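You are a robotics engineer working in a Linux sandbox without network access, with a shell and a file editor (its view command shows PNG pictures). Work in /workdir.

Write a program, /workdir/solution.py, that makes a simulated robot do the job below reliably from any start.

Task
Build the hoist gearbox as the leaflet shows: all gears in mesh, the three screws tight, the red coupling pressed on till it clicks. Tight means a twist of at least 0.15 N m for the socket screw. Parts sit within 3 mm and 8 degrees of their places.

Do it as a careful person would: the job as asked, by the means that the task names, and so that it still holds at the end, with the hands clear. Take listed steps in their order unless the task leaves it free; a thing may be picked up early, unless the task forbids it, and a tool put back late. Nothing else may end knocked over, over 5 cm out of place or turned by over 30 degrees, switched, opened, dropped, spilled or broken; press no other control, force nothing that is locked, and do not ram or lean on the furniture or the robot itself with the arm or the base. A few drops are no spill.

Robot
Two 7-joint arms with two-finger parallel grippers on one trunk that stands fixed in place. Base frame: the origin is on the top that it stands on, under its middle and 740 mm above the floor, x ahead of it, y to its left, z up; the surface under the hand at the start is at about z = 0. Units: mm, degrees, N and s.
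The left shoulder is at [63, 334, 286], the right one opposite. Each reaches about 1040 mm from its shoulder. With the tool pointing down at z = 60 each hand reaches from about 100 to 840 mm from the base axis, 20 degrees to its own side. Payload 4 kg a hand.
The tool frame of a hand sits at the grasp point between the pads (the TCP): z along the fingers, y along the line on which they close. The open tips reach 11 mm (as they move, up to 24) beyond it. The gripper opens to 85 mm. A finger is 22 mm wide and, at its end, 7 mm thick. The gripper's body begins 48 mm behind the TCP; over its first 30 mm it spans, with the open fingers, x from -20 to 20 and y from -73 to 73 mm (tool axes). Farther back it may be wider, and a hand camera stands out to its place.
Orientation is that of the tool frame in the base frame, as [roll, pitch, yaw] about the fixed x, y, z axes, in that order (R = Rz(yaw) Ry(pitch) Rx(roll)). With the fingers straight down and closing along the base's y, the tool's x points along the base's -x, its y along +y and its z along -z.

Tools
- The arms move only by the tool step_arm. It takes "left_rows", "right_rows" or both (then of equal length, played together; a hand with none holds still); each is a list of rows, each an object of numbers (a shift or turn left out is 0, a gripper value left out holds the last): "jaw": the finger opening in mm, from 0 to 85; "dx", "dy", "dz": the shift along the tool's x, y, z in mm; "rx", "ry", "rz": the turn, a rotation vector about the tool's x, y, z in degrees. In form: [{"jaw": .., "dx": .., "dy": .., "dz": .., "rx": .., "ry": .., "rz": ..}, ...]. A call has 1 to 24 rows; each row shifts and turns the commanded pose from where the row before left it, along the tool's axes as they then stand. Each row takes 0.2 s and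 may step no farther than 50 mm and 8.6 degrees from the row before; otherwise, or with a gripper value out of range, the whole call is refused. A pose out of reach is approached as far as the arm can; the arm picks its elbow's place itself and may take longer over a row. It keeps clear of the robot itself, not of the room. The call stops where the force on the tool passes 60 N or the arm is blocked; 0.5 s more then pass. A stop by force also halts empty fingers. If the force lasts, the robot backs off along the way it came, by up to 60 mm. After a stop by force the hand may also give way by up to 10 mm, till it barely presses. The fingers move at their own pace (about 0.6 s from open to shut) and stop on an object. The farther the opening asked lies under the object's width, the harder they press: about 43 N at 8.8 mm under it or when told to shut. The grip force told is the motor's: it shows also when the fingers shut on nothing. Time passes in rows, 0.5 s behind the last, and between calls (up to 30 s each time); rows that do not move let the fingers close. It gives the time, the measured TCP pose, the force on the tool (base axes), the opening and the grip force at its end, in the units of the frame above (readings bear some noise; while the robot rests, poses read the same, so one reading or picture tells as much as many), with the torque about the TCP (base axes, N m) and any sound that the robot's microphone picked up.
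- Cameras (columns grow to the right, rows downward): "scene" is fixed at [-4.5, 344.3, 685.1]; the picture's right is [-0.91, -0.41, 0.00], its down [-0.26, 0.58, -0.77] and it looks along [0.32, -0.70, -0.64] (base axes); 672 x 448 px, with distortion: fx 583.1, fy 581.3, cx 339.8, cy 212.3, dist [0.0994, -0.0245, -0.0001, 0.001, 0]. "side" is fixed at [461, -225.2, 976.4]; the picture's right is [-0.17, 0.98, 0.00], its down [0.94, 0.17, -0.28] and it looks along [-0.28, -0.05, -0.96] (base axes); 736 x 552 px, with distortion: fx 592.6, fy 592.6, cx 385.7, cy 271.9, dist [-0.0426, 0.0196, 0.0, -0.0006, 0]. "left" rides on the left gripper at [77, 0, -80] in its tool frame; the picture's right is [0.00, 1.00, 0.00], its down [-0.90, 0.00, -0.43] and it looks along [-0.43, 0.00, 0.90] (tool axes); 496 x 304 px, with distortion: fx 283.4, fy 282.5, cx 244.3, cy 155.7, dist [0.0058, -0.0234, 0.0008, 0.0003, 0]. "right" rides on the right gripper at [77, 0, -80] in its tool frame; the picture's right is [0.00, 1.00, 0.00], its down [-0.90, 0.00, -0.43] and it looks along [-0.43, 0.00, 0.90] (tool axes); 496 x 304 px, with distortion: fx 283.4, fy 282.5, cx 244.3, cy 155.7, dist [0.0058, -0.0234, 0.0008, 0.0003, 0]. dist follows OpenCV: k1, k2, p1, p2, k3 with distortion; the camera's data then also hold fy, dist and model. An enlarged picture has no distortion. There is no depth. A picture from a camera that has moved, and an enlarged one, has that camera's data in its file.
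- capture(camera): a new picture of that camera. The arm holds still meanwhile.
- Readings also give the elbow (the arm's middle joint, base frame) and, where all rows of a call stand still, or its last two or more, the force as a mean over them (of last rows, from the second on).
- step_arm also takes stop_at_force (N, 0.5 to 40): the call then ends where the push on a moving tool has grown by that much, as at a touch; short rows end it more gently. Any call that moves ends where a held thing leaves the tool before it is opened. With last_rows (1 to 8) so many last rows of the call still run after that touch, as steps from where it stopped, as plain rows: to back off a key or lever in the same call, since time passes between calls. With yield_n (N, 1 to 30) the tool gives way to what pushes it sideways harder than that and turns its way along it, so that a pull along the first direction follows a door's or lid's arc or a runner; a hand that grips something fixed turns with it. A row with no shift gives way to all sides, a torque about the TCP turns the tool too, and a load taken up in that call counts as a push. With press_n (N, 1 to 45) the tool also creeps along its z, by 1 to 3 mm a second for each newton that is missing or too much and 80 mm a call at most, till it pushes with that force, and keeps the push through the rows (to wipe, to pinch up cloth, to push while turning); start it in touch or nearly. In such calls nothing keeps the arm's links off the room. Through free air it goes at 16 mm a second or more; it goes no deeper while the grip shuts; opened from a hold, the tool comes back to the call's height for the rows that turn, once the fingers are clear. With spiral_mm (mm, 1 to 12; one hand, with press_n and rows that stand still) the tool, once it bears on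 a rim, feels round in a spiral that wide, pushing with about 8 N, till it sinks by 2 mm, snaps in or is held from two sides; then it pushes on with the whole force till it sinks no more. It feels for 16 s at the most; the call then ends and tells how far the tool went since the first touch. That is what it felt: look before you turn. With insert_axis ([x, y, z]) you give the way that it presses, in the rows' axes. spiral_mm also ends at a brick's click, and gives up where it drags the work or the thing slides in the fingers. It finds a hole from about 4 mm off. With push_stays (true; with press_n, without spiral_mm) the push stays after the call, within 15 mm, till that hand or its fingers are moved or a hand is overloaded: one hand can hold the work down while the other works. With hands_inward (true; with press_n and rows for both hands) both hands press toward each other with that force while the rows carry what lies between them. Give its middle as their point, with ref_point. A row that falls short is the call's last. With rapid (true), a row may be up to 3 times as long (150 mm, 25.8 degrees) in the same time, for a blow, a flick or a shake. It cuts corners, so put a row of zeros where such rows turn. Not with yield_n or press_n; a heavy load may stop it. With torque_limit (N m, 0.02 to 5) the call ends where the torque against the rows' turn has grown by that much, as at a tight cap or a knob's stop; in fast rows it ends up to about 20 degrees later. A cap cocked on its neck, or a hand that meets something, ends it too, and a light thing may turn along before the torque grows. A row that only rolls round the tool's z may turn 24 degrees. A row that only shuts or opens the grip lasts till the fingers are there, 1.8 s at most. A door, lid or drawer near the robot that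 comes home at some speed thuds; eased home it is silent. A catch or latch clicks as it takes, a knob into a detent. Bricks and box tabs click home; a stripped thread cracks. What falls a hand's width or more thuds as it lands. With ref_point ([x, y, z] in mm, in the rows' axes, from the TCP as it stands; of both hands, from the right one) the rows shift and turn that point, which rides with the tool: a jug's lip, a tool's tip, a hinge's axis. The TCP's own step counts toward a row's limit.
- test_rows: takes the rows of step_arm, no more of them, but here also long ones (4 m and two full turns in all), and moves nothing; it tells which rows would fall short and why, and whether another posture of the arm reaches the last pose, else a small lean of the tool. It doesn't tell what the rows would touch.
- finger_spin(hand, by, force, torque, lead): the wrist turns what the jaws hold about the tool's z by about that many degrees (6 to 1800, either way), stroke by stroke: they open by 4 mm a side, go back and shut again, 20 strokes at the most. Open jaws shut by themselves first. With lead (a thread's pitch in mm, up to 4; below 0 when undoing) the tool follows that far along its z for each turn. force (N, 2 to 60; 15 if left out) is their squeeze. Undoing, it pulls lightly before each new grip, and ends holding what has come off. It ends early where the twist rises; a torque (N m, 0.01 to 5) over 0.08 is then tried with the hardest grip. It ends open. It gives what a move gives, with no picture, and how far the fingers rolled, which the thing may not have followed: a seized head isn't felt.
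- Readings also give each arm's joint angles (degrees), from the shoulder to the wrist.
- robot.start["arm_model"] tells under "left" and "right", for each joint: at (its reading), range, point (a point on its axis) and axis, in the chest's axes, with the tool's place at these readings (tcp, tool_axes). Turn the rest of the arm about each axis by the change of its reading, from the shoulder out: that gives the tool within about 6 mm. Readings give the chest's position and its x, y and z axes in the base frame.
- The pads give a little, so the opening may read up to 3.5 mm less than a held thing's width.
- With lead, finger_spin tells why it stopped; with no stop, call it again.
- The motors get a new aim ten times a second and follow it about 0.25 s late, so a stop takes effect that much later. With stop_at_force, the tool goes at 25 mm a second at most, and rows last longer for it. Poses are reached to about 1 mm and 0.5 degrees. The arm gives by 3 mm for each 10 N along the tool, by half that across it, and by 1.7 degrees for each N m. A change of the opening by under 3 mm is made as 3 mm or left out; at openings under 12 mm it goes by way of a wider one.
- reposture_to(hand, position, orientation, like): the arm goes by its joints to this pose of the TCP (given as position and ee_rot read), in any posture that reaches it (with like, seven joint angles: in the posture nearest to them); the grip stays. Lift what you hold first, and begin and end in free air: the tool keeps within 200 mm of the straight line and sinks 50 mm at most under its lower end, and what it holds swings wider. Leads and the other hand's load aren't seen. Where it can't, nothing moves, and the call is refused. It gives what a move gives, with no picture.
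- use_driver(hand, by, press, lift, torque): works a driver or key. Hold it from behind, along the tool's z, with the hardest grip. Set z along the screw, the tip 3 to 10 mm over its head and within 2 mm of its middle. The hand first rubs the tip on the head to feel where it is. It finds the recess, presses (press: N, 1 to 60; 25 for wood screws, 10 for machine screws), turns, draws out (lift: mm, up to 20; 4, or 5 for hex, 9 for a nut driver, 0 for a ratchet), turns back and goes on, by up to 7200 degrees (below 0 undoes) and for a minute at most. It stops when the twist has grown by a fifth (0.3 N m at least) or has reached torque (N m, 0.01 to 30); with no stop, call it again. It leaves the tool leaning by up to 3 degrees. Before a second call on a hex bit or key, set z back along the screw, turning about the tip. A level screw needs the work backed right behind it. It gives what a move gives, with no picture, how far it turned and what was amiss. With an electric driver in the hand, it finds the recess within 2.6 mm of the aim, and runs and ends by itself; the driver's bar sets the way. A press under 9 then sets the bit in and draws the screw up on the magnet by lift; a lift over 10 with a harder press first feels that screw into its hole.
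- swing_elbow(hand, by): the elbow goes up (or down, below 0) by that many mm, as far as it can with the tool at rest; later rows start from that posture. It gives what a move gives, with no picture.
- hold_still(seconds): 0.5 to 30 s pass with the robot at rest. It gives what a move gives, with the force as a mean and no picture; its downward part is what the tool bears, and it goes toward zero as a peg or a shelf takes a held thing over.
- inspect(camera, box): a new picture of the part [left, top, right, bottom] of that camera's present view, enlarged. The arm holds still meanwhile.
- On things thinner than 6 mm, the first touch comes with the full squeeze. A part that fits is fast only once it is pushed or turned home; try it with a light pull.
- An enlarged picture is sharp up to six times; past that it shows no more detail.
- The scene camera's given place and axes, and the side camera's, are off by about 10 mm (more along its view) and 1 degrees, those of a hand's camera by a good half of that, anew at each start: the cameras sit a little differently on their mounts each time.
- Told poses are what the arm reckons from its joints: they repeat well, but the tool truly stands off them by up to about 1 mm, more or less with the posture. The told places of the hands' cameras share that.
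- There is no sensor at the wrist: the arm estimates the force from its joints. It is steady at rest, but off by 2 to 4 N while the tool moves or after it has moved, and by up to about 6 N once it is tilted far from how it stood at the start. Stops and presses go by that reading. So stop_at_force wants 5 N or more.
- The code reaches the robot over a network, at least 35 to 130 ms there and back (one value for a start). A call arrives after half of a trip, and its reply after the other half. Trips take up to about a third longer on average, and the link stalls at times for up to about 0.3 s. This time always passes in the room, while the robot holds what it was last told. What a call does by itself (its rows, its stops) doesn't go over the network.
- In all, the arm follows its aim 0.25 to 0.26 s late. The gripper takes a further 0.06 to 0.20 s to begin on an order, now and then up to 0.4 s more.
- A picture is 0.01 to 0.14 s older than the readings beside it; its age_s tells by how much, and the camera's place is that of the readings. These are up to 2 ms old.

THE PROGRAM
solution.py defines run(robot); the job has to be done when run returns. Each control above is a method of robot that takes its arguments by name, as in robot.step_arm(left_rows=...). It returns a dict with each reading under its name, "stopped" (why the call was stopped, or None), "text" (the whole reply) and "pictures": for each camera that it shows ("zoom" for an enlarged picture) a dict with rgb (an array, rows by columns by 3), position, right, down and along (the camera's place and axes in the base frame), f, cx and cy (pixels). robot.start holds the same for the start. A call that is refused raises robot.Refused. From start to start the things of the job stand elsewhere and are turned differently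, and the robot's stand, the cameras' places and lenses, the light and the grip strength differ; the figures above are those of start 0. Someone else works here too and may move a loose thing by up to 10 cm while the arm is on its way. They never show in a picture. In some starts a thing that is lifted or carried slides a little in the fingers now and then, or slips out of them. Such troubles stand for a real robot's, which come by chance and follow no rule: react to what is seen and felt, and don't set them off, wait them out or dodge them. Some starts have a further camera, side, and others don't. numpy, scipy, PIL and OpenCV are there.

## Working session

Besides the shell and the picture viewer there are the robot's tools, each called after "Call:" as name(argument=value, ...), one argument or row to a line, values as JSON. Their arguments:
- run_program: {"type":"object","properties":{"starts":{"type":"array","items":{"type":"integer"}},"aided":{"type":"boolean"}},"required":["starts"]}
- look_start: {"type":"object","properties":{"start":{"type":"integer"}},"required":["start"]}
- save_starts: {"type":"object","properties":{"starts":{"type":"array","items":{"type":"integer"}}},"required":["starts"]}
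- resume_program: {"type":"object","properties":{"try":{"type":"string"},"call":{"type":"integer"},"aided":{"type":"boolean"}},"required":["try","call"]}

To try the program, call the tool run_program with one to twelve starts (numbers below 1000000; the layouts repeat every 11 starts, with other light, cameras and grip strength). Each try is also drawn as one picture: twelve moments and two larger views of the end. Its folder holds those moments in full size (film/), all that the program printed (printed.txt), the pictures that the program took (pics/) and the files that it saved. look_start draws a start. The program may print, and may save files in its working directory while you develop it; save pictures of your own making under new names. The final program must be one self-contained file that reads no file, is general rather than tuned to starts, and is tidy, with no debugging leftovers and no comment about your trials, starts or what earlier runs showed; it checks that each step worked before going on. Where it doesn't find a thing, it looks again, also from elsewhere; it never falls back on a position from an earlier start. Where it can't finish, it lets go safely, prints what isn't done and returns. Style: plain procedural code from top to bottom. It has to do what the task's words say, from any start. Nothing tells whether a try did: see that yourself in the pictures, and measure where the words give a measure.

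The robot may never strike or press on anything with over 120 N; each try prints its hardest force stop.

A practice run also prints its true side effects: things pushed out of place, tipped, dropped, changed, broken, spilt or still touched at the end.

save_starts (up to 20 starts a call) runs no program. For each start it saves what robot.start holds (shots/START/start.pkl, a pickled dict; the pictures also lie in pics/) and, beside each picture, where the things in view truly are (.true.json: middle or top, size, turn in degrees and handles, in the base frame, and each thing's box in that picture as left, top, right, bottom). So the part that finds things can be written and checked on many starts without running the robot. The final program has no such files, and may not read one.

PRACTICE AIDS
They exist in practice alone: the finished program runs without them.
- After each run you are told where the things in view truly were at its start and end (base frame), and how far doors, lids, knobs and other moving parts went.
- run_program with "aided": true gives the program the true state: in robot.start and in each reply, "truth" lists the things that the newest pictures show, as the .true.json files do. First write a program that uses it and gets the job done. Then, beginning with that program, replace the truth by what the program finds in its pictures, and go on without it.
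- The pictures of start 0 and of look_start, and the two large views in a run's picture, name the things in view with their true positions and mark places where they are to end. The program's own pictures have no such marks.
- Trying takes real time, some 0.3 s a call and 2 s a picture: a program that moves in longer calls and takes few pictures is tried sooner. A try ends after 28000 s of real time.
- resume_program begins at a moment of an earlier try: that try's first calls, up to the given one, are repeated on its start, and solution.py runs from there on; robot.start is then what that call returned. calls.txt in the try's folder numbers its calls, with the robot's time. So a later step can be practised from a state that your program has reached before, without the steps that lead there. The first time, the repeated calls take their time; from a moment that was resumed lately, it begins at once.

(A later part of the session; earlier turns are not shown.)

View /workdir/v/m.png

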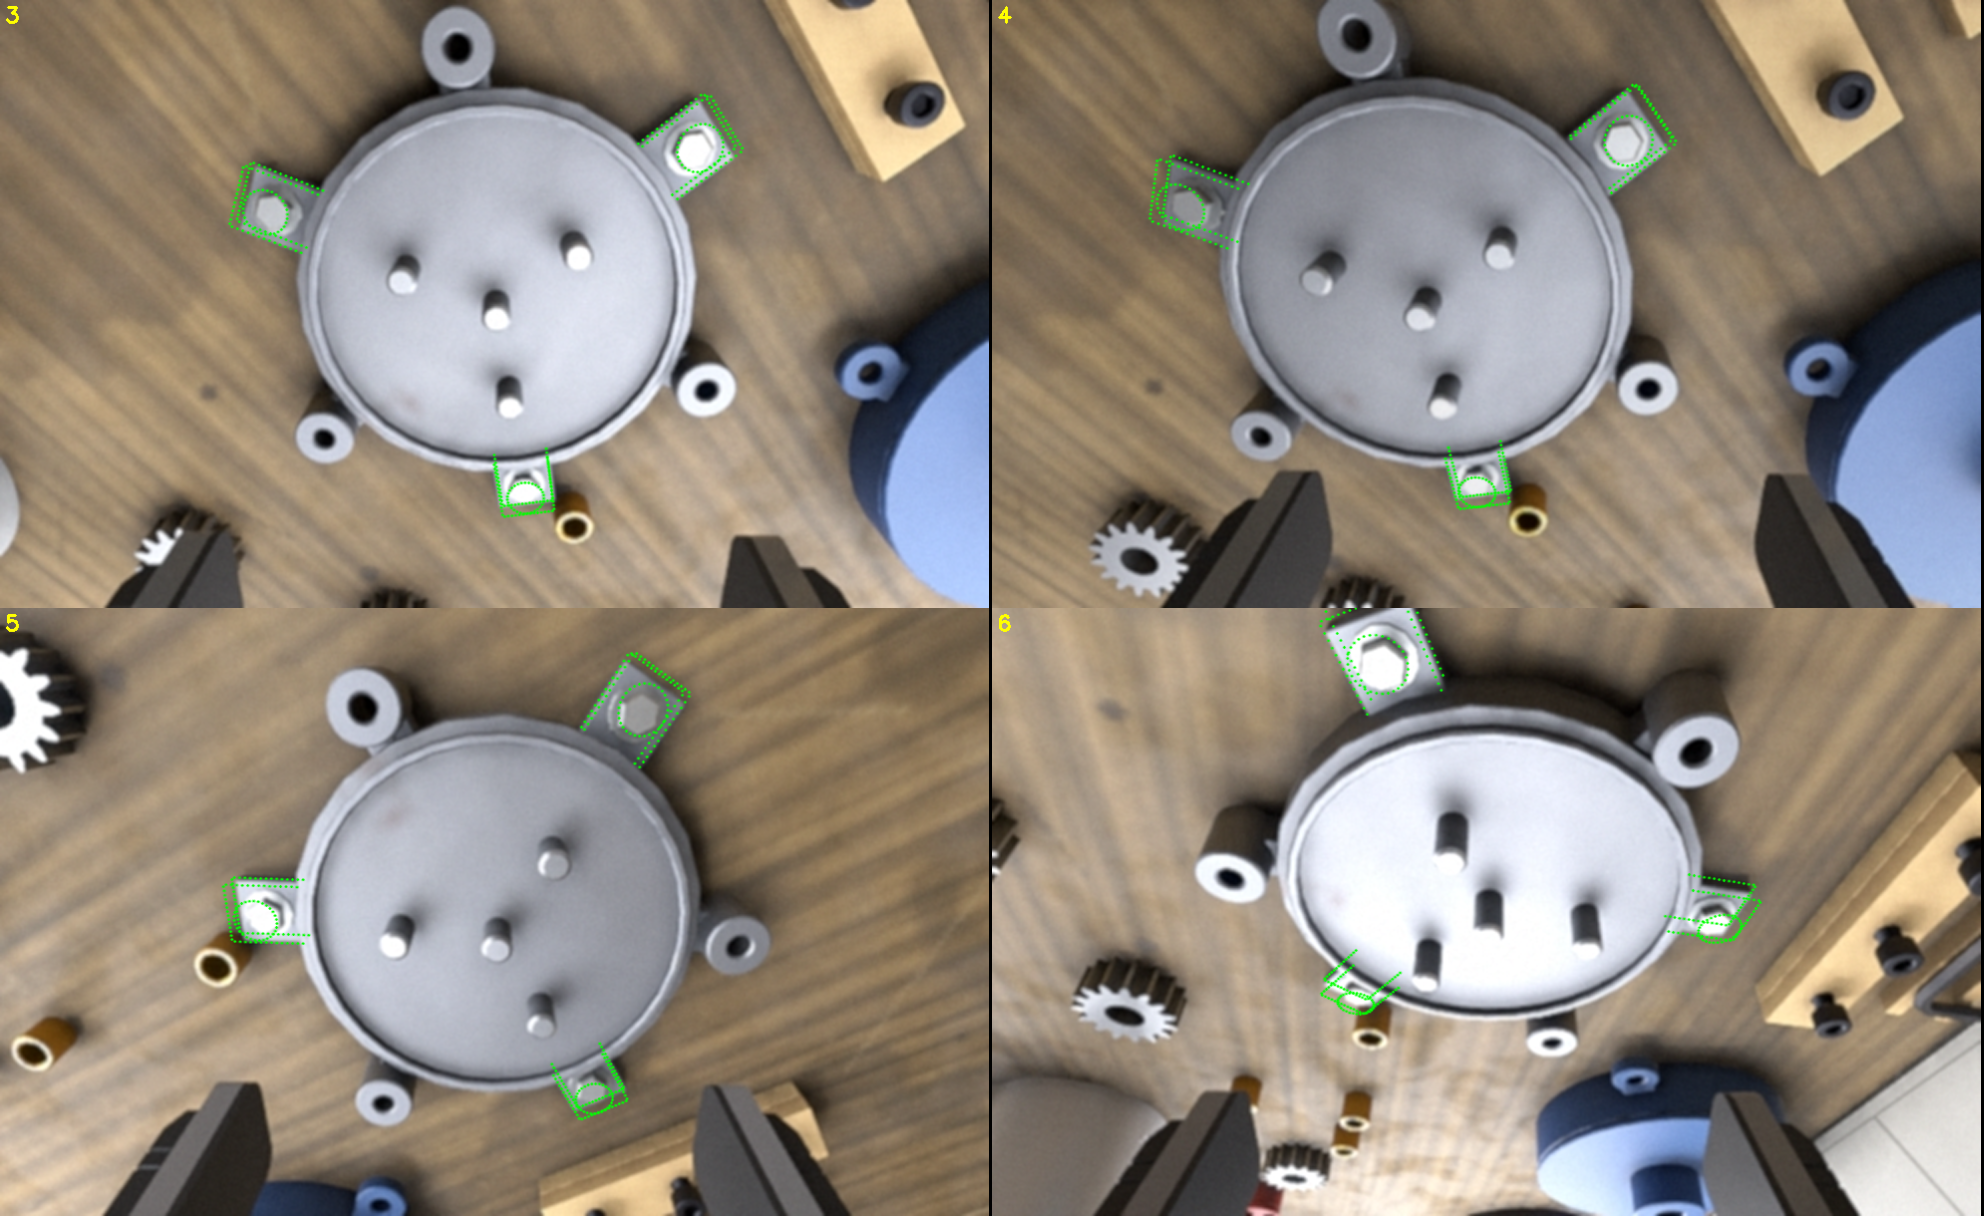

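```bash
cd /workdir; ls; wc -l src/*.py dev/*.py; cat src/a_shapes.py src/b_motion.py
```

```text
dev
pics
runs
shots
solution.py
src
start0
v
  168 src/a_shapes.py
  202 src/b_motion.py
  226 src/c_vision.py
  125 src/d_survey.py
  232 src/e_handle.py
  202 src/f_steps.py
   30 dev/ba.py
   39 dev/ba2.py
   13 dev/build.py
   41 dev/hooks.py
   75 dev/lib0.py
   15 dev/mont.py
   42 dev/off.py
   26 dev/parts.py
   45 dev/parts2.py
   36 dev/parts3.py
   11 dev/pk.py
   21 dev/prof.py
   13 dev/t_all.py
   16 dev/t_play.py
   23 dev/t_round.py
   32 dev/t_screw.py
   28 dev/t_screw2.py
   16 dev/t_steps.py
    8 dev/t_survey.py
   63 dev/vis0.py
   12 dev/x1.py
   34 dev/x2.py
   24 dev/x3.py
   14 dev/x4.py
   21 dev/x5.py
   10 dev/x6.py
 1863 total
"""Builds the hoist gearbox with the right arm and its hand camera. Units: mm, degrees, N."""
import itertools

import cv2
import numpy as np
from scipy.optimize import least_squares
from scipy.spatial import Delaunay
from scipy.spatial.transform import Rotation

UP = np.array([0.0, 0.0, 1.0])
LEVEL = np.eye(3)
S = {}  # what is known so far: readings, camera correction, housing, parts


class Failed(Exception):
    """A step that cannot be done."""


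class Retry(Exception):
    """A try that went wrong and may be made again."""


# ---------------------------------------------------------------- geometry

def turn(vector):
    return Rotation.from_rotvec(vector, degrees=True).as_matrix()


def turn_of(R):
    return Rotation.from_matrix(R).as_rotvec(degrees=True)


def yawed(angle):
    return turn(UP * angle)


def heading(angle):
    return np.array([np.cos(np.radians(angle)), np.sin(np.radians(angle)), 0.0])


def bearing(v):
    return np.degrees(np.arctan2(v[1], v[0]))


def wrap(angle, period=360.0):
    return (angle + period / 2) % period - period / 2


def flat(v):
    return np.hypot(v[..., 0], v[..., 1])


def joined(outer, inner):
    """A pose given in the frame of another pose, in that one's frame."""
    return outer[0] + outer[1] @ inner[0], outer[1] @ inner[1]


def inverse(pose):
    return -pose[0] @ pose[1], pose[1].T


def tilt(R):
    return np.degrees(np.arccos(np.clip(R[2, 2], -1, 1)))


# ---------------------------------------------------------------- shapes of the parts
# An outline is an array of rows [point, tangent] in a part's frame, whose origin is the middle of its foot.

def circle(radius, z, middle=(0, 0, 0)):
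    a = np.linspace(0, 2 * np.pi, int(16 + 2 * radius), endpoint=False)
    return np.stack([middle[0] + radius * np.cos(a), middle[1] + radius * np.sin(a), z + 0 * a,
                     -np.sin(a), np.cos(a), 0 * a], 1)


def line(a, b, count):
    a, b = np.array(a, float), np.array(b, float)
    points = a + (b - a) * (np.arange(count)[:, None] + 0.5) / count
    return np.hstack([points, np.tile((b - a) / np.linalg.norm(b - a), (count, 1))])


def moved(outline, p, R):
    return np.hstack([outline[:, :3] @ R.T + p, outline[:, 3:] @ R.T])


def repeated(outline, count, start=0.0):
    return np.vstack([moved(outline, 0, yawed(start + 360 * i / count)) for i in range(count)])


def chain(corners, z, count):
    return np.vstack([line((*a, z), (*b, z), count) for a, b in zip(corners, corners[1:])])


def teeth(count, z, flank):
    """A gear's top outline; flank lists (radius, half thickness) from a tooth's root to its tip."""
    corners = [(r, -w) for r, w in flank] + flank[::-1]
    corners.append((yawed(360 / count) @ [flank[0][0], -flank[0][1], 0])[:2])
    return repeated(chain(corners, z, 1), count)


def circles(profile, middle=(0, 0, 0)):
    return np.vstack([circle(radius, z, middle) for radius, z in profile])


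def posts(circle_radius, start, radius, top):
    return [(*circle_radius * heading(start + angle)[:2], 0, radius, top) for angle in (0, 120, 240)]


PIN_CIRCLE, SCREW_CIRCLE = 33.75, 82.9
FLOOR, PIN_TOP, BOSS_TOP, LUG_TOP, COUPLING_SEAT, SHAFT_TOP = 16.0, 33.2, 24.0, 32.0, 76.0, 92.2
PIN = circles([(3.8, PIN_TOP), (5.0, 32.0)])
BOSS = circles([(4.05, 23.1), (4.95, BOSS_TOP), (10.2, BOSS_TOP), (11.0, 23.1)], (SCREW_CIRCLE, 0, 0))
LUG = circles([(4.5, 15.1), (5.4, 16.0), (10.2, 16.0), (11.0, 15.2)], (SCREW_CIRCLE, 0, 0))
LIP = circles([(64.1, 21.0), (66.0, 20.8), (71.0, FLOOR)])
DOG = chain([(5.6, -4), (13.6, -4), (13.6, 4), (5.6, 4), (5.6, -4)], 28.6, 4)
GREY = ((-0.13, -0.14, -9), (0.14, 0.14, 9))

# edges: the outline that a picture shows; rounds: cylinders (radius, from z, to z) that hide edges and show side lines.
# solids: rings (x, y, inner radius, outer radius, top) to keep clear of.
# pitch: the turn after which the part looks the same; 360 stands for a round part.
# skin: circles on its surface; tone: limits of their log red/green, green/blue and brightness.
# hint: the score in a wide view that is worth a close look; proof: the agreement needed in that.
# width: between the jaws; grip: the finger tips' height over its foot; press: the opening for pushing on its top.
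KINDS = {
    'housing': dict(
        edges=np.vstack([PIN, repeated(moved(PIN, [PIN_CIRCLE, 0, 0], LEVEL), 3), repeated(BOSS, 3, 60)]), rounds=[],
        solids=[(0, 0, 0, 71, FLOOR), (0, 0, 62.6, 67, 21), (0, 0, 0, 5, PIN_TOP), *posts(PIN_CIRCLE, 0, 5, PIN_TOP),
                *posts(SCREW_CIRCLE, 60, 11, BOSS_TOP), *posts(84, 0, 18, FLOOR)],
        pitch=120, radius=72, height=34, skin=[(50, FLOOR)], tone=GREY, hint=0.3, proof=0.5),
    'cover': dict(
        edges=np.vstack([circles([(7.5, 53.3), (8.4, 54.2), (18.2, 54.2), (19.1, 53.3), (70.3, 32)]), repeated(LUG, 3)]),
        rounds=[(19.1, 32.0, 53.3), (70.8, 0.0, 31.2)],
        solids=[(0, 0, 0, 71, 32), (0, 0, 0, 19.1, 54.2), *posts(SCREW_CIRCLE, 0, 11, 16)],
        pitch=120, radius=71, height=54.2, skin=[(45, 32)], tone=((-2, -2, -9), (0, -0.1, 9)), hint=0.42, proof=0.45,
        count=1, width=38.2, grip=35, press=20),
    'ring': dict(
        edges=np.vstack([teeth(42, 18, [(55.74, 2.75), (53.07, 1.72), (50.6, 0.84)]), circle(62.25, 18)]), rounds=[],
        solids=[(0, 0, 50.6, 62.3, 18)],
        pitch=360 / 42, radius=62.3, height=18, skin=[(59, 18)], tone=GREY, hint=0.33, proof=0.5,
        count=1, width=12.4, grip=6.5),
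    'planet': dict(
        edges=np.vstack([teeth(15, 16, [(15.75, 2.0), (18.4, 1.75), (21.1, 0.72)]), circle(8.15, 16)]), rounds=[],
        solids=[(0, 0, 0, 21.1, 16)],
        pitch=24, radius=21.1, height=16, skin=[(12, 16)], tone=GREY, hint=0.42, proof=0.5,
        count=3, width=41.9, grip=8, press=19),
    'coupling': dict(
        edges=np.vstack([circles([(14.6, 21.1), (15.0, 20.4), (15.0, 0.7)]), repeated(DOG, 3)]),
        rounds=[(15.0, 0.7, 20.4)], solids=[(0, 0, 0, 15, 29)],
        pitch=120, radius=15, height=29, skin=[(11, 21)], tone=((0.35, -9, -9), (9, 0.4, 9)), hint=0.35, proof=0.4,
        count=1, width=30, grip=5, press=0),
    'sun': dict(
        edges=np.vstack([teeth(12, 16, [(12.04, 2.0), (14.75, 1.73), (17.3, 0.74)]),
                         circles([(5.8, 76.2), (7.0, 75.0), (10.3, 24.2), (11.5, 22.9)])]),
        rounds=[(7.0, 24.2, 75.0), (11.5, 16.0, 22.9)], solids=[(0, 0, 0, 17.3, 24), (0, 0, 0, 7, 76.2)],
        pitch=30, radius=17.3, height=76.2, skin=[(4, 76), (7, 50), (12, 16)], tone=GREY, hint=0.3, proof=0.5,
        count=1, width=14, grip=52, press=0),
    'screw': dict(
        edges=circles([(6.25, 24.0), (3.7, 24.1), (6.5, 16.2)]), rounds=[(6.5, 16.2, 23.6), (3.9, 9.0, 16.0)],
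        solids=[(0, 0, 0, 6.5, 24)],
        pitch=360, radius=6.5, height=24, skin=[(5, 24), (6, 20)], tone=((-0.1, -0.1, -9), (0.4, 0.45, 0.1)),
        hint=0.6, proof=0.5, count=3, width=13, grip=17.5),
    'bush': dict(
        edges=circles([(8.0, 15.4), (7.15, 16.3), (6.1, 16.3), (5.25, 15.4), (8.0, 0.8)]), rounds=[(8.0, 0.8, 15.4)],
        solids=[(0, 0, 0, 8, 16.3)],
        pitch=360, radius=8, height=16.3, skin=[(6.6, 16.3), (8, 10), (8, 5)], tone=((0.02, 0.12, -1), (0.6, 2, 1)),
        hint=0.52, proof=0.5, count=4, width=16, grip=4.5, press=11),
}


# ---------------------------------------------------------------- the hand and the room round it
# side: the bearing of the hand camera from the tool. lean: the tool's tilt about the jaws' closing line,
# above 0 with the camera on top. A part is a dict of its kind, position p and axes R.

WRIST_LENGTH, ELBOW_FOLD = 309.0, 250.0  # TCP to wrist; the least distance of wrist and shoulder


def hand_axes(side, lean=0.0):
    return yawed(side) @ turn([0, -lean, 0]) @ np.diag([1.0, -1.0, -1.0])


def side_of(R):
    return bearing(R[:, 1]) + 90


def tool(hand='right'):
    reading = S['reading']
    return (np.array(reading[hand + '_position'], float),
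            Rotation.from_euler('xyz', reading[hand + '_ee_rot'], degrees=True).as_matrix())


def finger_tip(opening):
    """How far the finger tips reach beyond the TCP."""
    return 24.0 - 57 + np.sqrt(57 ** 2 - (opening / 2 - 5.5) ** 2)


def azimuth(p):
    return bearing(p - S['shoulder'])


def twist_of(p, R):
    """About the angle of the arm's last joint in this pose."""
    return wrap(side_of(R) - azimuth(p))


def wrist_room(p, R):
    """How much farther the wrist is from the shoulder than the folded elbow allows."""
    return np.linalg.norm(p - WRIST_LENGTH * R[:, 2] - S['shoulder']) - ELBOW_FOLD


def box_points(spans, spacing):
    """Points along the edges of a box."""
    grid = np.stack(np.meshgrid(*(np.linspace(a, b, int(abs(b - a) / spacing) + 2) for a, b in spans)), -1).reshape(-1, 3)
    return grid[np.isclose(grid[:, :, None], spans).any(2).sum(1) >= 2]


def hand_points(narrow, wide):
    """Points on the hand, in the tool frame, that take in the fingers from the one opening to the other."""
    tip, inner, outer = finger_tip(narrow), narrow / 2, wide / 2
    finger = np.vstack([box_points([(-11, 11), (inner, outer + 7.5), (tip - 11, tip)], 5),
                        box_points([(-11, 11), (inner, outer + 13.5), (tip - 36, tip - 11)], 9),
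                        box_points([(-20, 20), (0, outer + 31), (-78, tip - 36)], 14)])
    return np.vstack([finger, finger * [1, -1, 1], box_points([(-56, 40), (-40, 40), (-170, -55)], 16),
                      box_points([(40, 102), (-22, 22), (-112, -76)], 12)])


def part_points(kind):
    """Points round a part's foot, in its own frame."""
    return np.vstack([circle(outer, 0, (x, y, 0))[::3, :3] for x, y, _, outer, _ in KINDS[kind]['solids']])


def solids(without=None, doubt=0.0):
    """The known things as upright rings (x, y, inner radius, outer radius, top), the arm's own column first.
    Loose parts are widened by the doubt, since someone may have moved them."""
    rings = [(*S['shoulder'][:2], 0, 52, 300)]
    for part in S['parts']:
        if part is not without:
            for x, y, inner, outer, top in KINDS[part['kind']]['solids']:
                middle = part['p'] + part['R'] @ [x, y, top]
                extra = 0 if part['home'] else doubt
                rings.append((*middle[:2], inner - extra, outer + extra, middle[2]))
    return np.array(rings)


def clearances(points, rings):
    """Each point's distance from the rings."""
    r = flat(points[:, None, :2] - rings[:, :2])
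    sideways = np.maximum(r - rings[:, 3], np.where(rings[:, 2] > 0, rings[:, 2] - r, -np.inf))
    return np.maximum(sideways, points[:, 2:] - rings[:, 4]).min(1)


def hand_clearance(points, rings):
    """The hand's distance from the rings, and from the leaflet that leans back behind the farthest part."""
    return min(clearances(points, rings).min(), (S['far edge'] + 0.5 * points[:, 2] - points[:, 0]).min())


# ---------------------------------------------------------------- moving the arm

def rows_along(start, poses):
    """Rows that lead through the poses, in the steps that the arm takes. Also gives the pose where they end."""
    rows, (p, R) = [], start
    for p_next, R_next in poses:
        shift, rotation = np.round(R.T @ (p_next - p), 1), np.round(turn_of(R.T @ R_next), 2)
        rows.append(dict(zip(('dx', 'dy', 'dz', 'rx', 'ry', 'rz'), map(float, np.r_[shift, rotation]))))
        p, R = p + R @ shift, R @ turn(rotation)
    return rows, (p, R)


def between(start, end, step, angle=8.0):
    (p0, R0), (p1, R1) = start, end
    rotation = turn_of(R1 @ R0.T)
    count = max(1, int(np.ceil(max(np.linalg.norm(p1 - p0) / step, np.linalg.norm(rotation) / angle))))
    return [(p0 + (p1 - p0) * t, turn(rotation * t) @ R0) for t in np.arange(1, count + 1) / count]


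def play(robot, poses, jaws=(), **options):
    """Runs the right hand through the poses. Gives why it was stopped, or None."""
    for first in range(0, len(poses), 24):
        rows, end = rows_along(S['aim'], poses[first:first + 24])
        for row, jaw in zip(rows, jaws[first:]):
            if jaw is not None:
                row['jaw'] = float(jaw)
        reading = S['reading'] = robot.step_arm(right_rows=rows, **options)
        S['aim'] = tool() if reading['stopped'] or 'press_n' in options else end
        S['clicked'] |= 'snap' in reading['text'] or 'click' in reading['text']
        note_reply(reading, options)  #dbg
        if S['held'] and reading['right_opening'] < KINDS[S['held']['kind']]['width'] - 5:
            raise Retry('it slipped out of the fingers')
        if reading['stopped']:
            return reading['stopped']
    return None


def move(robot, p, R=None, step=25.0, **options):
    return play(robot, between(S['aim'], (p, S['aim'][1] if R is None else R), step), **options)


def rise(robot, height, step=15.0):
    return move(robot, S['aim'][0] + height * UP, step=step)


def set_jaws(robot, opening):
    play(robot, [S['aim']], [opening])
    return S['reading']['right_opening']


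def swing(start, end, step):
    """Poses that lead round the arm's base, so that neither the elbow nor the last joint meets its limit."""
    ends = np.array([np.r_[flat(p - S['shoulder']), azimuth(p), p[2], twist_of(p, R), turn_of(hand_axes(side_of(R)).T @ R)]
                     for p, R in (start, end)])
    last_joint = S['reading']['right_joint angles'][6]
    ends[0, 3] = last_joint + wrap(ends[0, 3] - last_joint)
    span = ends[1] - ends[0]
    length = np.linalg.norm([span[0], np.radians(span[1]) * ends[:, 0].max(), span[2]])
    count = max(1, int(np.ceil(max(length / step, np.linalg.norm([span[1] + span[3], *span[4:]]) / 7.5))))
    poses = [start]
    for t in np.arange(1, count) / count:
        radius, around, z, twist, *tilted = ends[0] + span * t
        p, R = S['shoulder'] * [1, 1, 0] + radius * heading(around) + z * UP, hand_axes(around + twist) @ turn(tilted)
        while wrist_room(p, R) < 3:
            p = p + 2 * heading(around)
        poses += between(poses[-1], (p, R), 48, 8.4)
    return (poses + between(poses[-1], end, 48, 8.4))[1:]


def travel(robot, p, R, jaws=None):
    """Goes up as far as the things on the way make it needful, across, and down to the pose."""
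    held, (p0, R0), opening = S['held'], S['aim'], S['reading']['right_opening']
    hand = hand_points(*sorted([opening, opening if jaws is None else jaws]))
    load = part_points(held['kind']) @ held['in hand'][1].T + held['in hand'][0] if held else hand[:1]
    rings, step = solids(held, 100)[1:], 28 if held else 45
    for height in np.arange(min(p0[2], p[2]), 330, 6):
        start, end = (np.r_[p0[:2], max(p0[2], height)], R0), (np.r_[p[:2], max(p[2], height)], R)
        clouds = (np.vstack([hand, load]) @ Rq.T + q for q, Rq in [start] + swing(start, end, 15))
        if all(cloud[:, 2].min() > 22 and (not len(rings) or clearances(cloud, rings).min() > 8) for cloud in clouds):
            break
    up = between(S['aim'], start, step / 2)
    poses = up + swing(start, end, step) + between(end, (p, R), step / 2)
    stopped = play(robot, poses, [None] * len(up) + [jaws])
    off = np.linalg.norm(tool()[0] - p)
    if stopped or off > 8:
        S['aim'] = tool()
        raise Retry(f'the hand did not get to its place ({stopped})')
    if off > 2 and not held:
        S['aim'] = tool()
        move(robot, p, R)


def settle(robot, p, R, point, within):
    """Comes down to the pose, and anew until this point of the tool frame is measured near enough to its place."""
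    R_aim, wanted, lags = R @ tool()[1].T @ S['aim'][1], p + R @ point, []
    for _ in range(5):
        lags.append(S['aim'][0] - tool()[0] + (S['aim'][1] - tool()[1]) @ point)
        p_aim = wanted + np.mean(lags[1:] or lags, 0) - R_aim @ point
        play(robot, between(S['aim'], (p_aim + 6 * UP, R_aim), 12) + [(p_aim + z * UP, R_aim) for z in (6, 3, 0)])
        if flat(wanted - tool()[0] - tool()[1] @ point) < within:
            return


def park_left_arm(robot):
    p, R = tool('left')
    shoulder = np.array(robot.start['arm_model']['left']['point'][0]) * [1, 1, 0]
    around = bearing(p - shoulder)
    poses = [(p, R)]
    for t in np.linspace(0.25, 1, 4):
        goal = shoulder + 330 * heading(around + (30 - around) * t) + 390 * UP
        poses += between(poses[-1], (goal, yawed((30 - around) * t) @ R), 45)
    rows, _ = rows_along(poses[0], poses[1:])
    for first in range(0, len(rows), 24):
        S['reading'] = robot.step_arm(left_rows=rows[first:first + 24])
```

```bash
cd /workdir; cat src/c_vision.py
```

```text
# ---------------------------------------------------------------- seeing
# A view is an enlarged picture of the hand camera with its corrected place (eye) and axes.

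def place_camera(view):
    view['eye'] = view['told_eye'] + view['told_axes'] @ S['mount'][:3]
    view['axes'] = view['told_axes'] @ turn(S['mount'][3:])


def project(view, points):
    d = (points - view['eye']) @ view['axes']
    return d[..., :2] / np.maximum(d[..., 2:], 1.0) * view['f'] + view['centre']


def pixels_per_mm(view, p):
    return view['f'] / max((p - view['eye']) @ view['axes'][:, 2], 50.0)


def sample(image, uv):
    uv = np.clip(uv, -9000, 9000).astype(np.float32)
    return cv2.remap(image, uv[..., 0], uv[..., 1], cv2.INTER_LINEAR)


def look(robot, point=None, radius=None):
    """A view of the ball round the point, or else of all that the hand camera sees."""
    p, R = tool()
    lens = S['lens']
    size = np.array(lens['size'], float)
    box = np.r_[0, 0, size]
    if point is not None:
        wide = dict(lens, told_eye=p + R @ lens['offset'], told_axes=R @ lens['axes'])
        place_camera(wide)
        half = size * np.clip(radius * pixels_per_mm(wide, point) / size[1], 1 / 12, 1 / 2)
        middle = np.clip(project(wide, point), half, size - half)
        box = np.r_[middle - half, middle + half]
    picture = robot.inspect(camera='right', box=[int(round(b)) for b in box])['pictures']['zoom']
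    view = dict(rgb=np.asarray(picture['rgb']), f=picture['f'], centre=np.array([picture['cx'], picture['cy']]),
                told_eye=np.array(picture['position'], float), told_axes=camera_axes(picture),
                tool=(p, R), opening=S['reading']['right_opening'])
    prepare(view)
    return view


def camera_axes(picture):
    return Rotation.from_matrix(np.stack([picture['right'], picture['down'], picture['along']], 1)).as_matrix()


def prepare(view):
    """Adds the corrected camera, the picture's gradients and the mask of what the fingers leave free."""
    place_camera(view)
    view['image'] = np.sqrt(view['rgb'].astype(np.float32) / 255 + 0.01)
    view['gradient'] = np.dstack(gradients(view['image'], max(0.8, view['f'] / 1000)))
    free = np.ones(view['rgb'].shape[:2], np.uint8)
    (p, R), half, tip = view['tool'], view['opening'] / 2, finger_tip(view['opening'])
    for sign, (thick, low, high) in itertools.product((-1, 1), ((8, 0.5, -38), (14, -12, -38), (40, -34, -55))):
        corners = np.array(list(itertools.product((-11.5, 11.5), (sign * half, sign * (half + thick)),
                                                  (tip + low, tip + high))))
        cv2.fillConvexPoly(free, cv2.convexHull(project(view, corners @ R.T + p).round().astype(np.int32)), 0)
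    view['free'] = cv2.erode(free, np.ones((5, 5)), borderValue=0).astype(np.float32)


def gradients(image, blur):
    smooth = cv2.GaussianBlur(image, (0, 0), blur)
    return cv2.Sobel(smooth, -1, 1, 0) / 8, cv2.Sobel(smooth, -1, 0, 1) / 8


def visible_edges(view, shape, p, R):
    """The shape's outline in the base frame, with its cylinders' side lines and without what they hide."""
    eye = R.T @ (view['eye'] - p)
    outline = [shape['edges']]
    for radius, low, high in shape['rounds']:
        if flat(eye) > 1.5 * radius and high - low > 7:
            for sign in (-1, 1):
                foot = radius * heading(bearing(eye) + sign * np.degrees(np.arccos(radius / flat(eye))))
                outline.append(line(foot + low * UP, foot + high * UP, int(3 + (high - low) / 3)))
    outline = np.vstack(outline)
    rays = eye - outline[:, :3]
    shown = np.ones(len(outline), bool)
    for radius, low, high in shape['rounds']:
        limits = np.sort((np.array([[low + 0.05], [high - 0.05]]) - outline[:, 2]) / rays[:, 2], 0).clip(0, 1)
        nearest = np.clip(-(outline[:, :2] * rays[:, :2]).sum(1) / flat(rays) ** 2, *limits)
        shown &= (limits[1] <= limits[0]) | (flat(outline[:, :3] + nearest[:, None] * rays) > radius - 0.1)
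    return moved(outline[shown], p, R)


def scan(view, outline, p, R, span, res, yaws):
    """Scores the outline (part frame) at each yaw, shifted in steps of res up to span in the part's own plane."""
    pad = int(flat(outline).max() / res) + 2
    half = int(span / res) + pad
    size = (2 * half + 1,) * 2
    image = cv2.GaussianBlur(view['image'], (0, 0), max(0.1, 0.4 * res * pixels_per_mm(view, p)))
    lens = np.array([[view['f'], 0, view['centre'][0]], [0, view['f'], view['centre'][1]], [0, 0, 1]])
    scores = np.zeros((len(yaws), *size), np.float32)
    layers = np.round(outline[:, 2] / (2 * res))
    for layer in np.unique(layers):
        part = outline[layers == layer]
        corner = p + R @ [-half * res, -half * res, part[:, 2].mean()] - view['eye']
        plane = lens @ view['axes'].T @ np.stack([R[:, 0] * res, R[:, 1] * res, corner], 1)
        warped, free = (cv2.warpPerspective(im, plane, size, flags=cv2.INTER_LINEAR | cv2.WARP_INVERSE_MAP)
                        for im in (image, view['free']))
        gx, gy = gradients(warped, 0.6)
        weight = cv2.erode(free, np.ones((3, 3))) / ((gx * gx + gy * gy).sum(2) + 0.02 ** 2)
        fields = (gx * gx - gy * gy).sum(2) * weight, (2 * gx * gy).sum(2) * weight
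        for score, yaw in zip(scores, yaws):
            turned = moved(part, 0, yawed(yaw))
            columns, rows = np.round(turned[:, :2].T / res + pad).astype(int)
            for field, wanted in zip(fields, (turned[:, 4] ** 2 - turned[:, 3] ** 2, -2 * turned[:, 3] * turned[:, 4])):
                kernel = np.zeros((2 * pad + 1,) * 2, np.float32)
                np.add.at(kernel, (rows, columns), wanted)
                score += cv2.filter2D(field, -1, kernel, borderType=cv2.BORDER_CONSTANT)
    return scores[:, pad:-pad, pad:-pad] / len(outline)


def search(view, outline, p, R, span, res, yaws, count=1, apart=10.0):
    """The best few poses of a scan, each as (score, position, axes)."""
    scores = scan(view, outline, p, R, span, res, yaws)
    best, middle = scores.max(0), scores.shape[1] // 2
    found = []
    for _ in range(count):
        row, column = np.unravel_index(best.argmax(), best.shape)
        found.append((best[row, column], p + R @ [(column - middle) * res, (row - middle) * res, 0],
                      R @ yawed(yaws[scores[:, row, column].argmax()])))
        cv2.circle(best, (int(column), int(row)), int(apart / res), -1, -1)
    return found


def match(view, outline, reach):
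    """Looks across each outline point, up to reach mm, for an edge that runs along it."""
    uv = project(view, outline[:, :3])
    along = project(view, outline[:, :3] + 0.1 * outline[:, 3:]) - uv
    normal = along[:, ::-1] * [1, -1] / (np.linalg.norm(along, axis=1, keepdims=True) + 1e-9)
    limit = max(1.2, reach * pixels_per_mm(view, outline[:, :3].mean(0)))
    offsets = np.linspace(-limit, limit, 25)
    g = sample(view['gradient'], uv[:, None] + offsets[:, None] * normal[:, None])
    across = np.linalg.norm(g[..., :3] * normal[:, :1, None] + g[..., 3:] * normal[:, 1:, None], axis=2)
    peaks = (across[:, 1:-1] >= across[:, :-2]) & (across[:, 1:-1] > across[:, 2:])
    peaks &= across[:, 1:-1] > np.maximum(0.008, 0.88 * np.linalg.norm(g, axis=2)[:, 1:-1])
    merit = peaks * np.sqrt(across[:, 1:-1]) * np.exp(-(offsets[1:-1] / limit) ** 2)
    shown = sample(view['free'], uv[None])[0] > 0.5
    hit = shown & (merit.max(1) > 0)
    return shown, hit, uv + offsets[1:-1][merit.argmax(1), None] * normal, normal


def misfit(view, points, targets, normals):
    """The points' distances in pixels from their edges, and how these change with the points."""
    uv = project(view, points)
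    depth = (points - view['eye']) @ view['axes'][:, 2:]
    slope = np.c_[normals * view['f'], -(normals * (uv - view['centre'])).sum(1)] / depth
    return ((uv - targets) * normals).sum(1), slope @ view['axes'].T


def robust_step(errors, jacobian, drift, slack, width):
    """A Gauss-Newton step with outliers weighted down; slack says how far each unknown may drift."""
    weights = 1 / (1 + (errors / width) ** 2)
    stiffness = 1 / (np.asarray(slack, float) + 1e-4) ** 2
    return -np.linalg.solve((jacobian.T * weights) @ jacobian + np.diag(stiffness),
                            jacobian.T @ (weights * errors) + stiffness * drift)


def fit(views, shape, p, R, slack, reaches=(1.2, 0.7, 0.45, 0.3)):
    """Refines a pose on the views' edges; slack is for shifts along and turns about the base axes."""
    p0, R0 = p, R
    for reach in reaches:
        pairs = []
        for view in views:
            outline = visible_edges(view, shape, p, R)
            _, hit, targets, normals = match(view, outline, reach)
            pairs.append((view, (outline[hit, :3] - p) @ R, targets[hit], normals[hit]))
        width = max(0.5, 0.4 * reach * pixels_per_mm(views[0], p))
        for _ in range(4):
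            errors, jacobian = [], []
            for view, points, targets, normals in pairs:
                error, slope = misfit(view, points @ R.T + p, targets, normals)
                errors.append(error)
                jacobian.append(np.c_[slope, np.radians(np.cross(points @ R.T, slope))])
            step = robust_step(np.concatenate(errors), np.vstack(jacobian), np.r_[p - p0, turn_of(R @ R0.T)],
                               slack, width)
            p, R = p + step[:3], turn(step[3:]) @ R
    return agreement(views, shape, p, R), p, R


def agreement(views, shape, p, R):
    """The share of the shape's edges that the views bear out; it is low too if little of the shape shows."""
    hits = shown = total = 0
    for view in views:
        outline = visible_edges(view, shape, p, R)
        in_view, hit, _, _ = match(view, outline, 0.25)
        hits, shown, total = hits + hit.sum(), shown + in_view.sum(), total + len(outline)
    return hits / max(shown, 0.5 * total)


def yaws_of(shape, res, sway=180.0):
    if shape['pitch'] == 360:
        return [0.0]
    half = min(shape['pitch'] / 2, sway)
    count = int(np.ceil(np.radians(2 * half) * flat(shape['edges']).max() / (1.5 * res)))
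    return np.linspace(-half, half, count, endpoint=False)


def locate(view, shape, p, R, span, slack=(9, 9, 0.3, 0, 0, 9), shifts=(0,), sway=180.0):
    """Finds a shape within span and sway of a pose, which may also be off by one of the shifts.
    Gives the agreement and the pose."""
    res = max(0.3, 1.1 / pixels_per_mm(view, p), shape['radius'] / 70)
    outline = moved(visible_edges(view, shape, p, R), -p @ R, R.T)
    _, p, R = max((search(view, outline, p + shift, R, span, res, yaws_of(shape, res, sway))[0] for shift in shifts),
                  key=lambda found: found[0])
    slack = np.multiply(slack, [1, 1, 1, 1, 1, shape['pitch'] < 360])
    return fit([view], shape, p, R, slack, np.array([2, 1.3, 1, 0.6]) * max(res, 0.45))


def along_sight(p, distances):
    """Shifts along the hand camera's line of sight to the point."""
    sight = p - tool()[0] - tool()[1] @ S['lens']['offset']
    return np.outer(distances, sight / np.linalg.norm(sight))


def tone_fits(view, shape, p, R):
    """Whether a part at this pose would be in plain view, and the picture has its colour there."""
    uv = project(view, circles(shape['skin'])[:, :3] @ R.T + p)[None]
    shown = sample(view['free'], uv)[0] > 0.5
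    if shown.mean() < 0.7:
        return False
    red, green, blue = np.median(sample(view['rgb'], uv)[0][shown], 0) + 2
    tone = np.log([red / green, green / blue, green / np.median(view['rgb'][..., 1])])
    return np.all((tone > shape['tone'][0]) & (tone < shape['tone'][1]))
```

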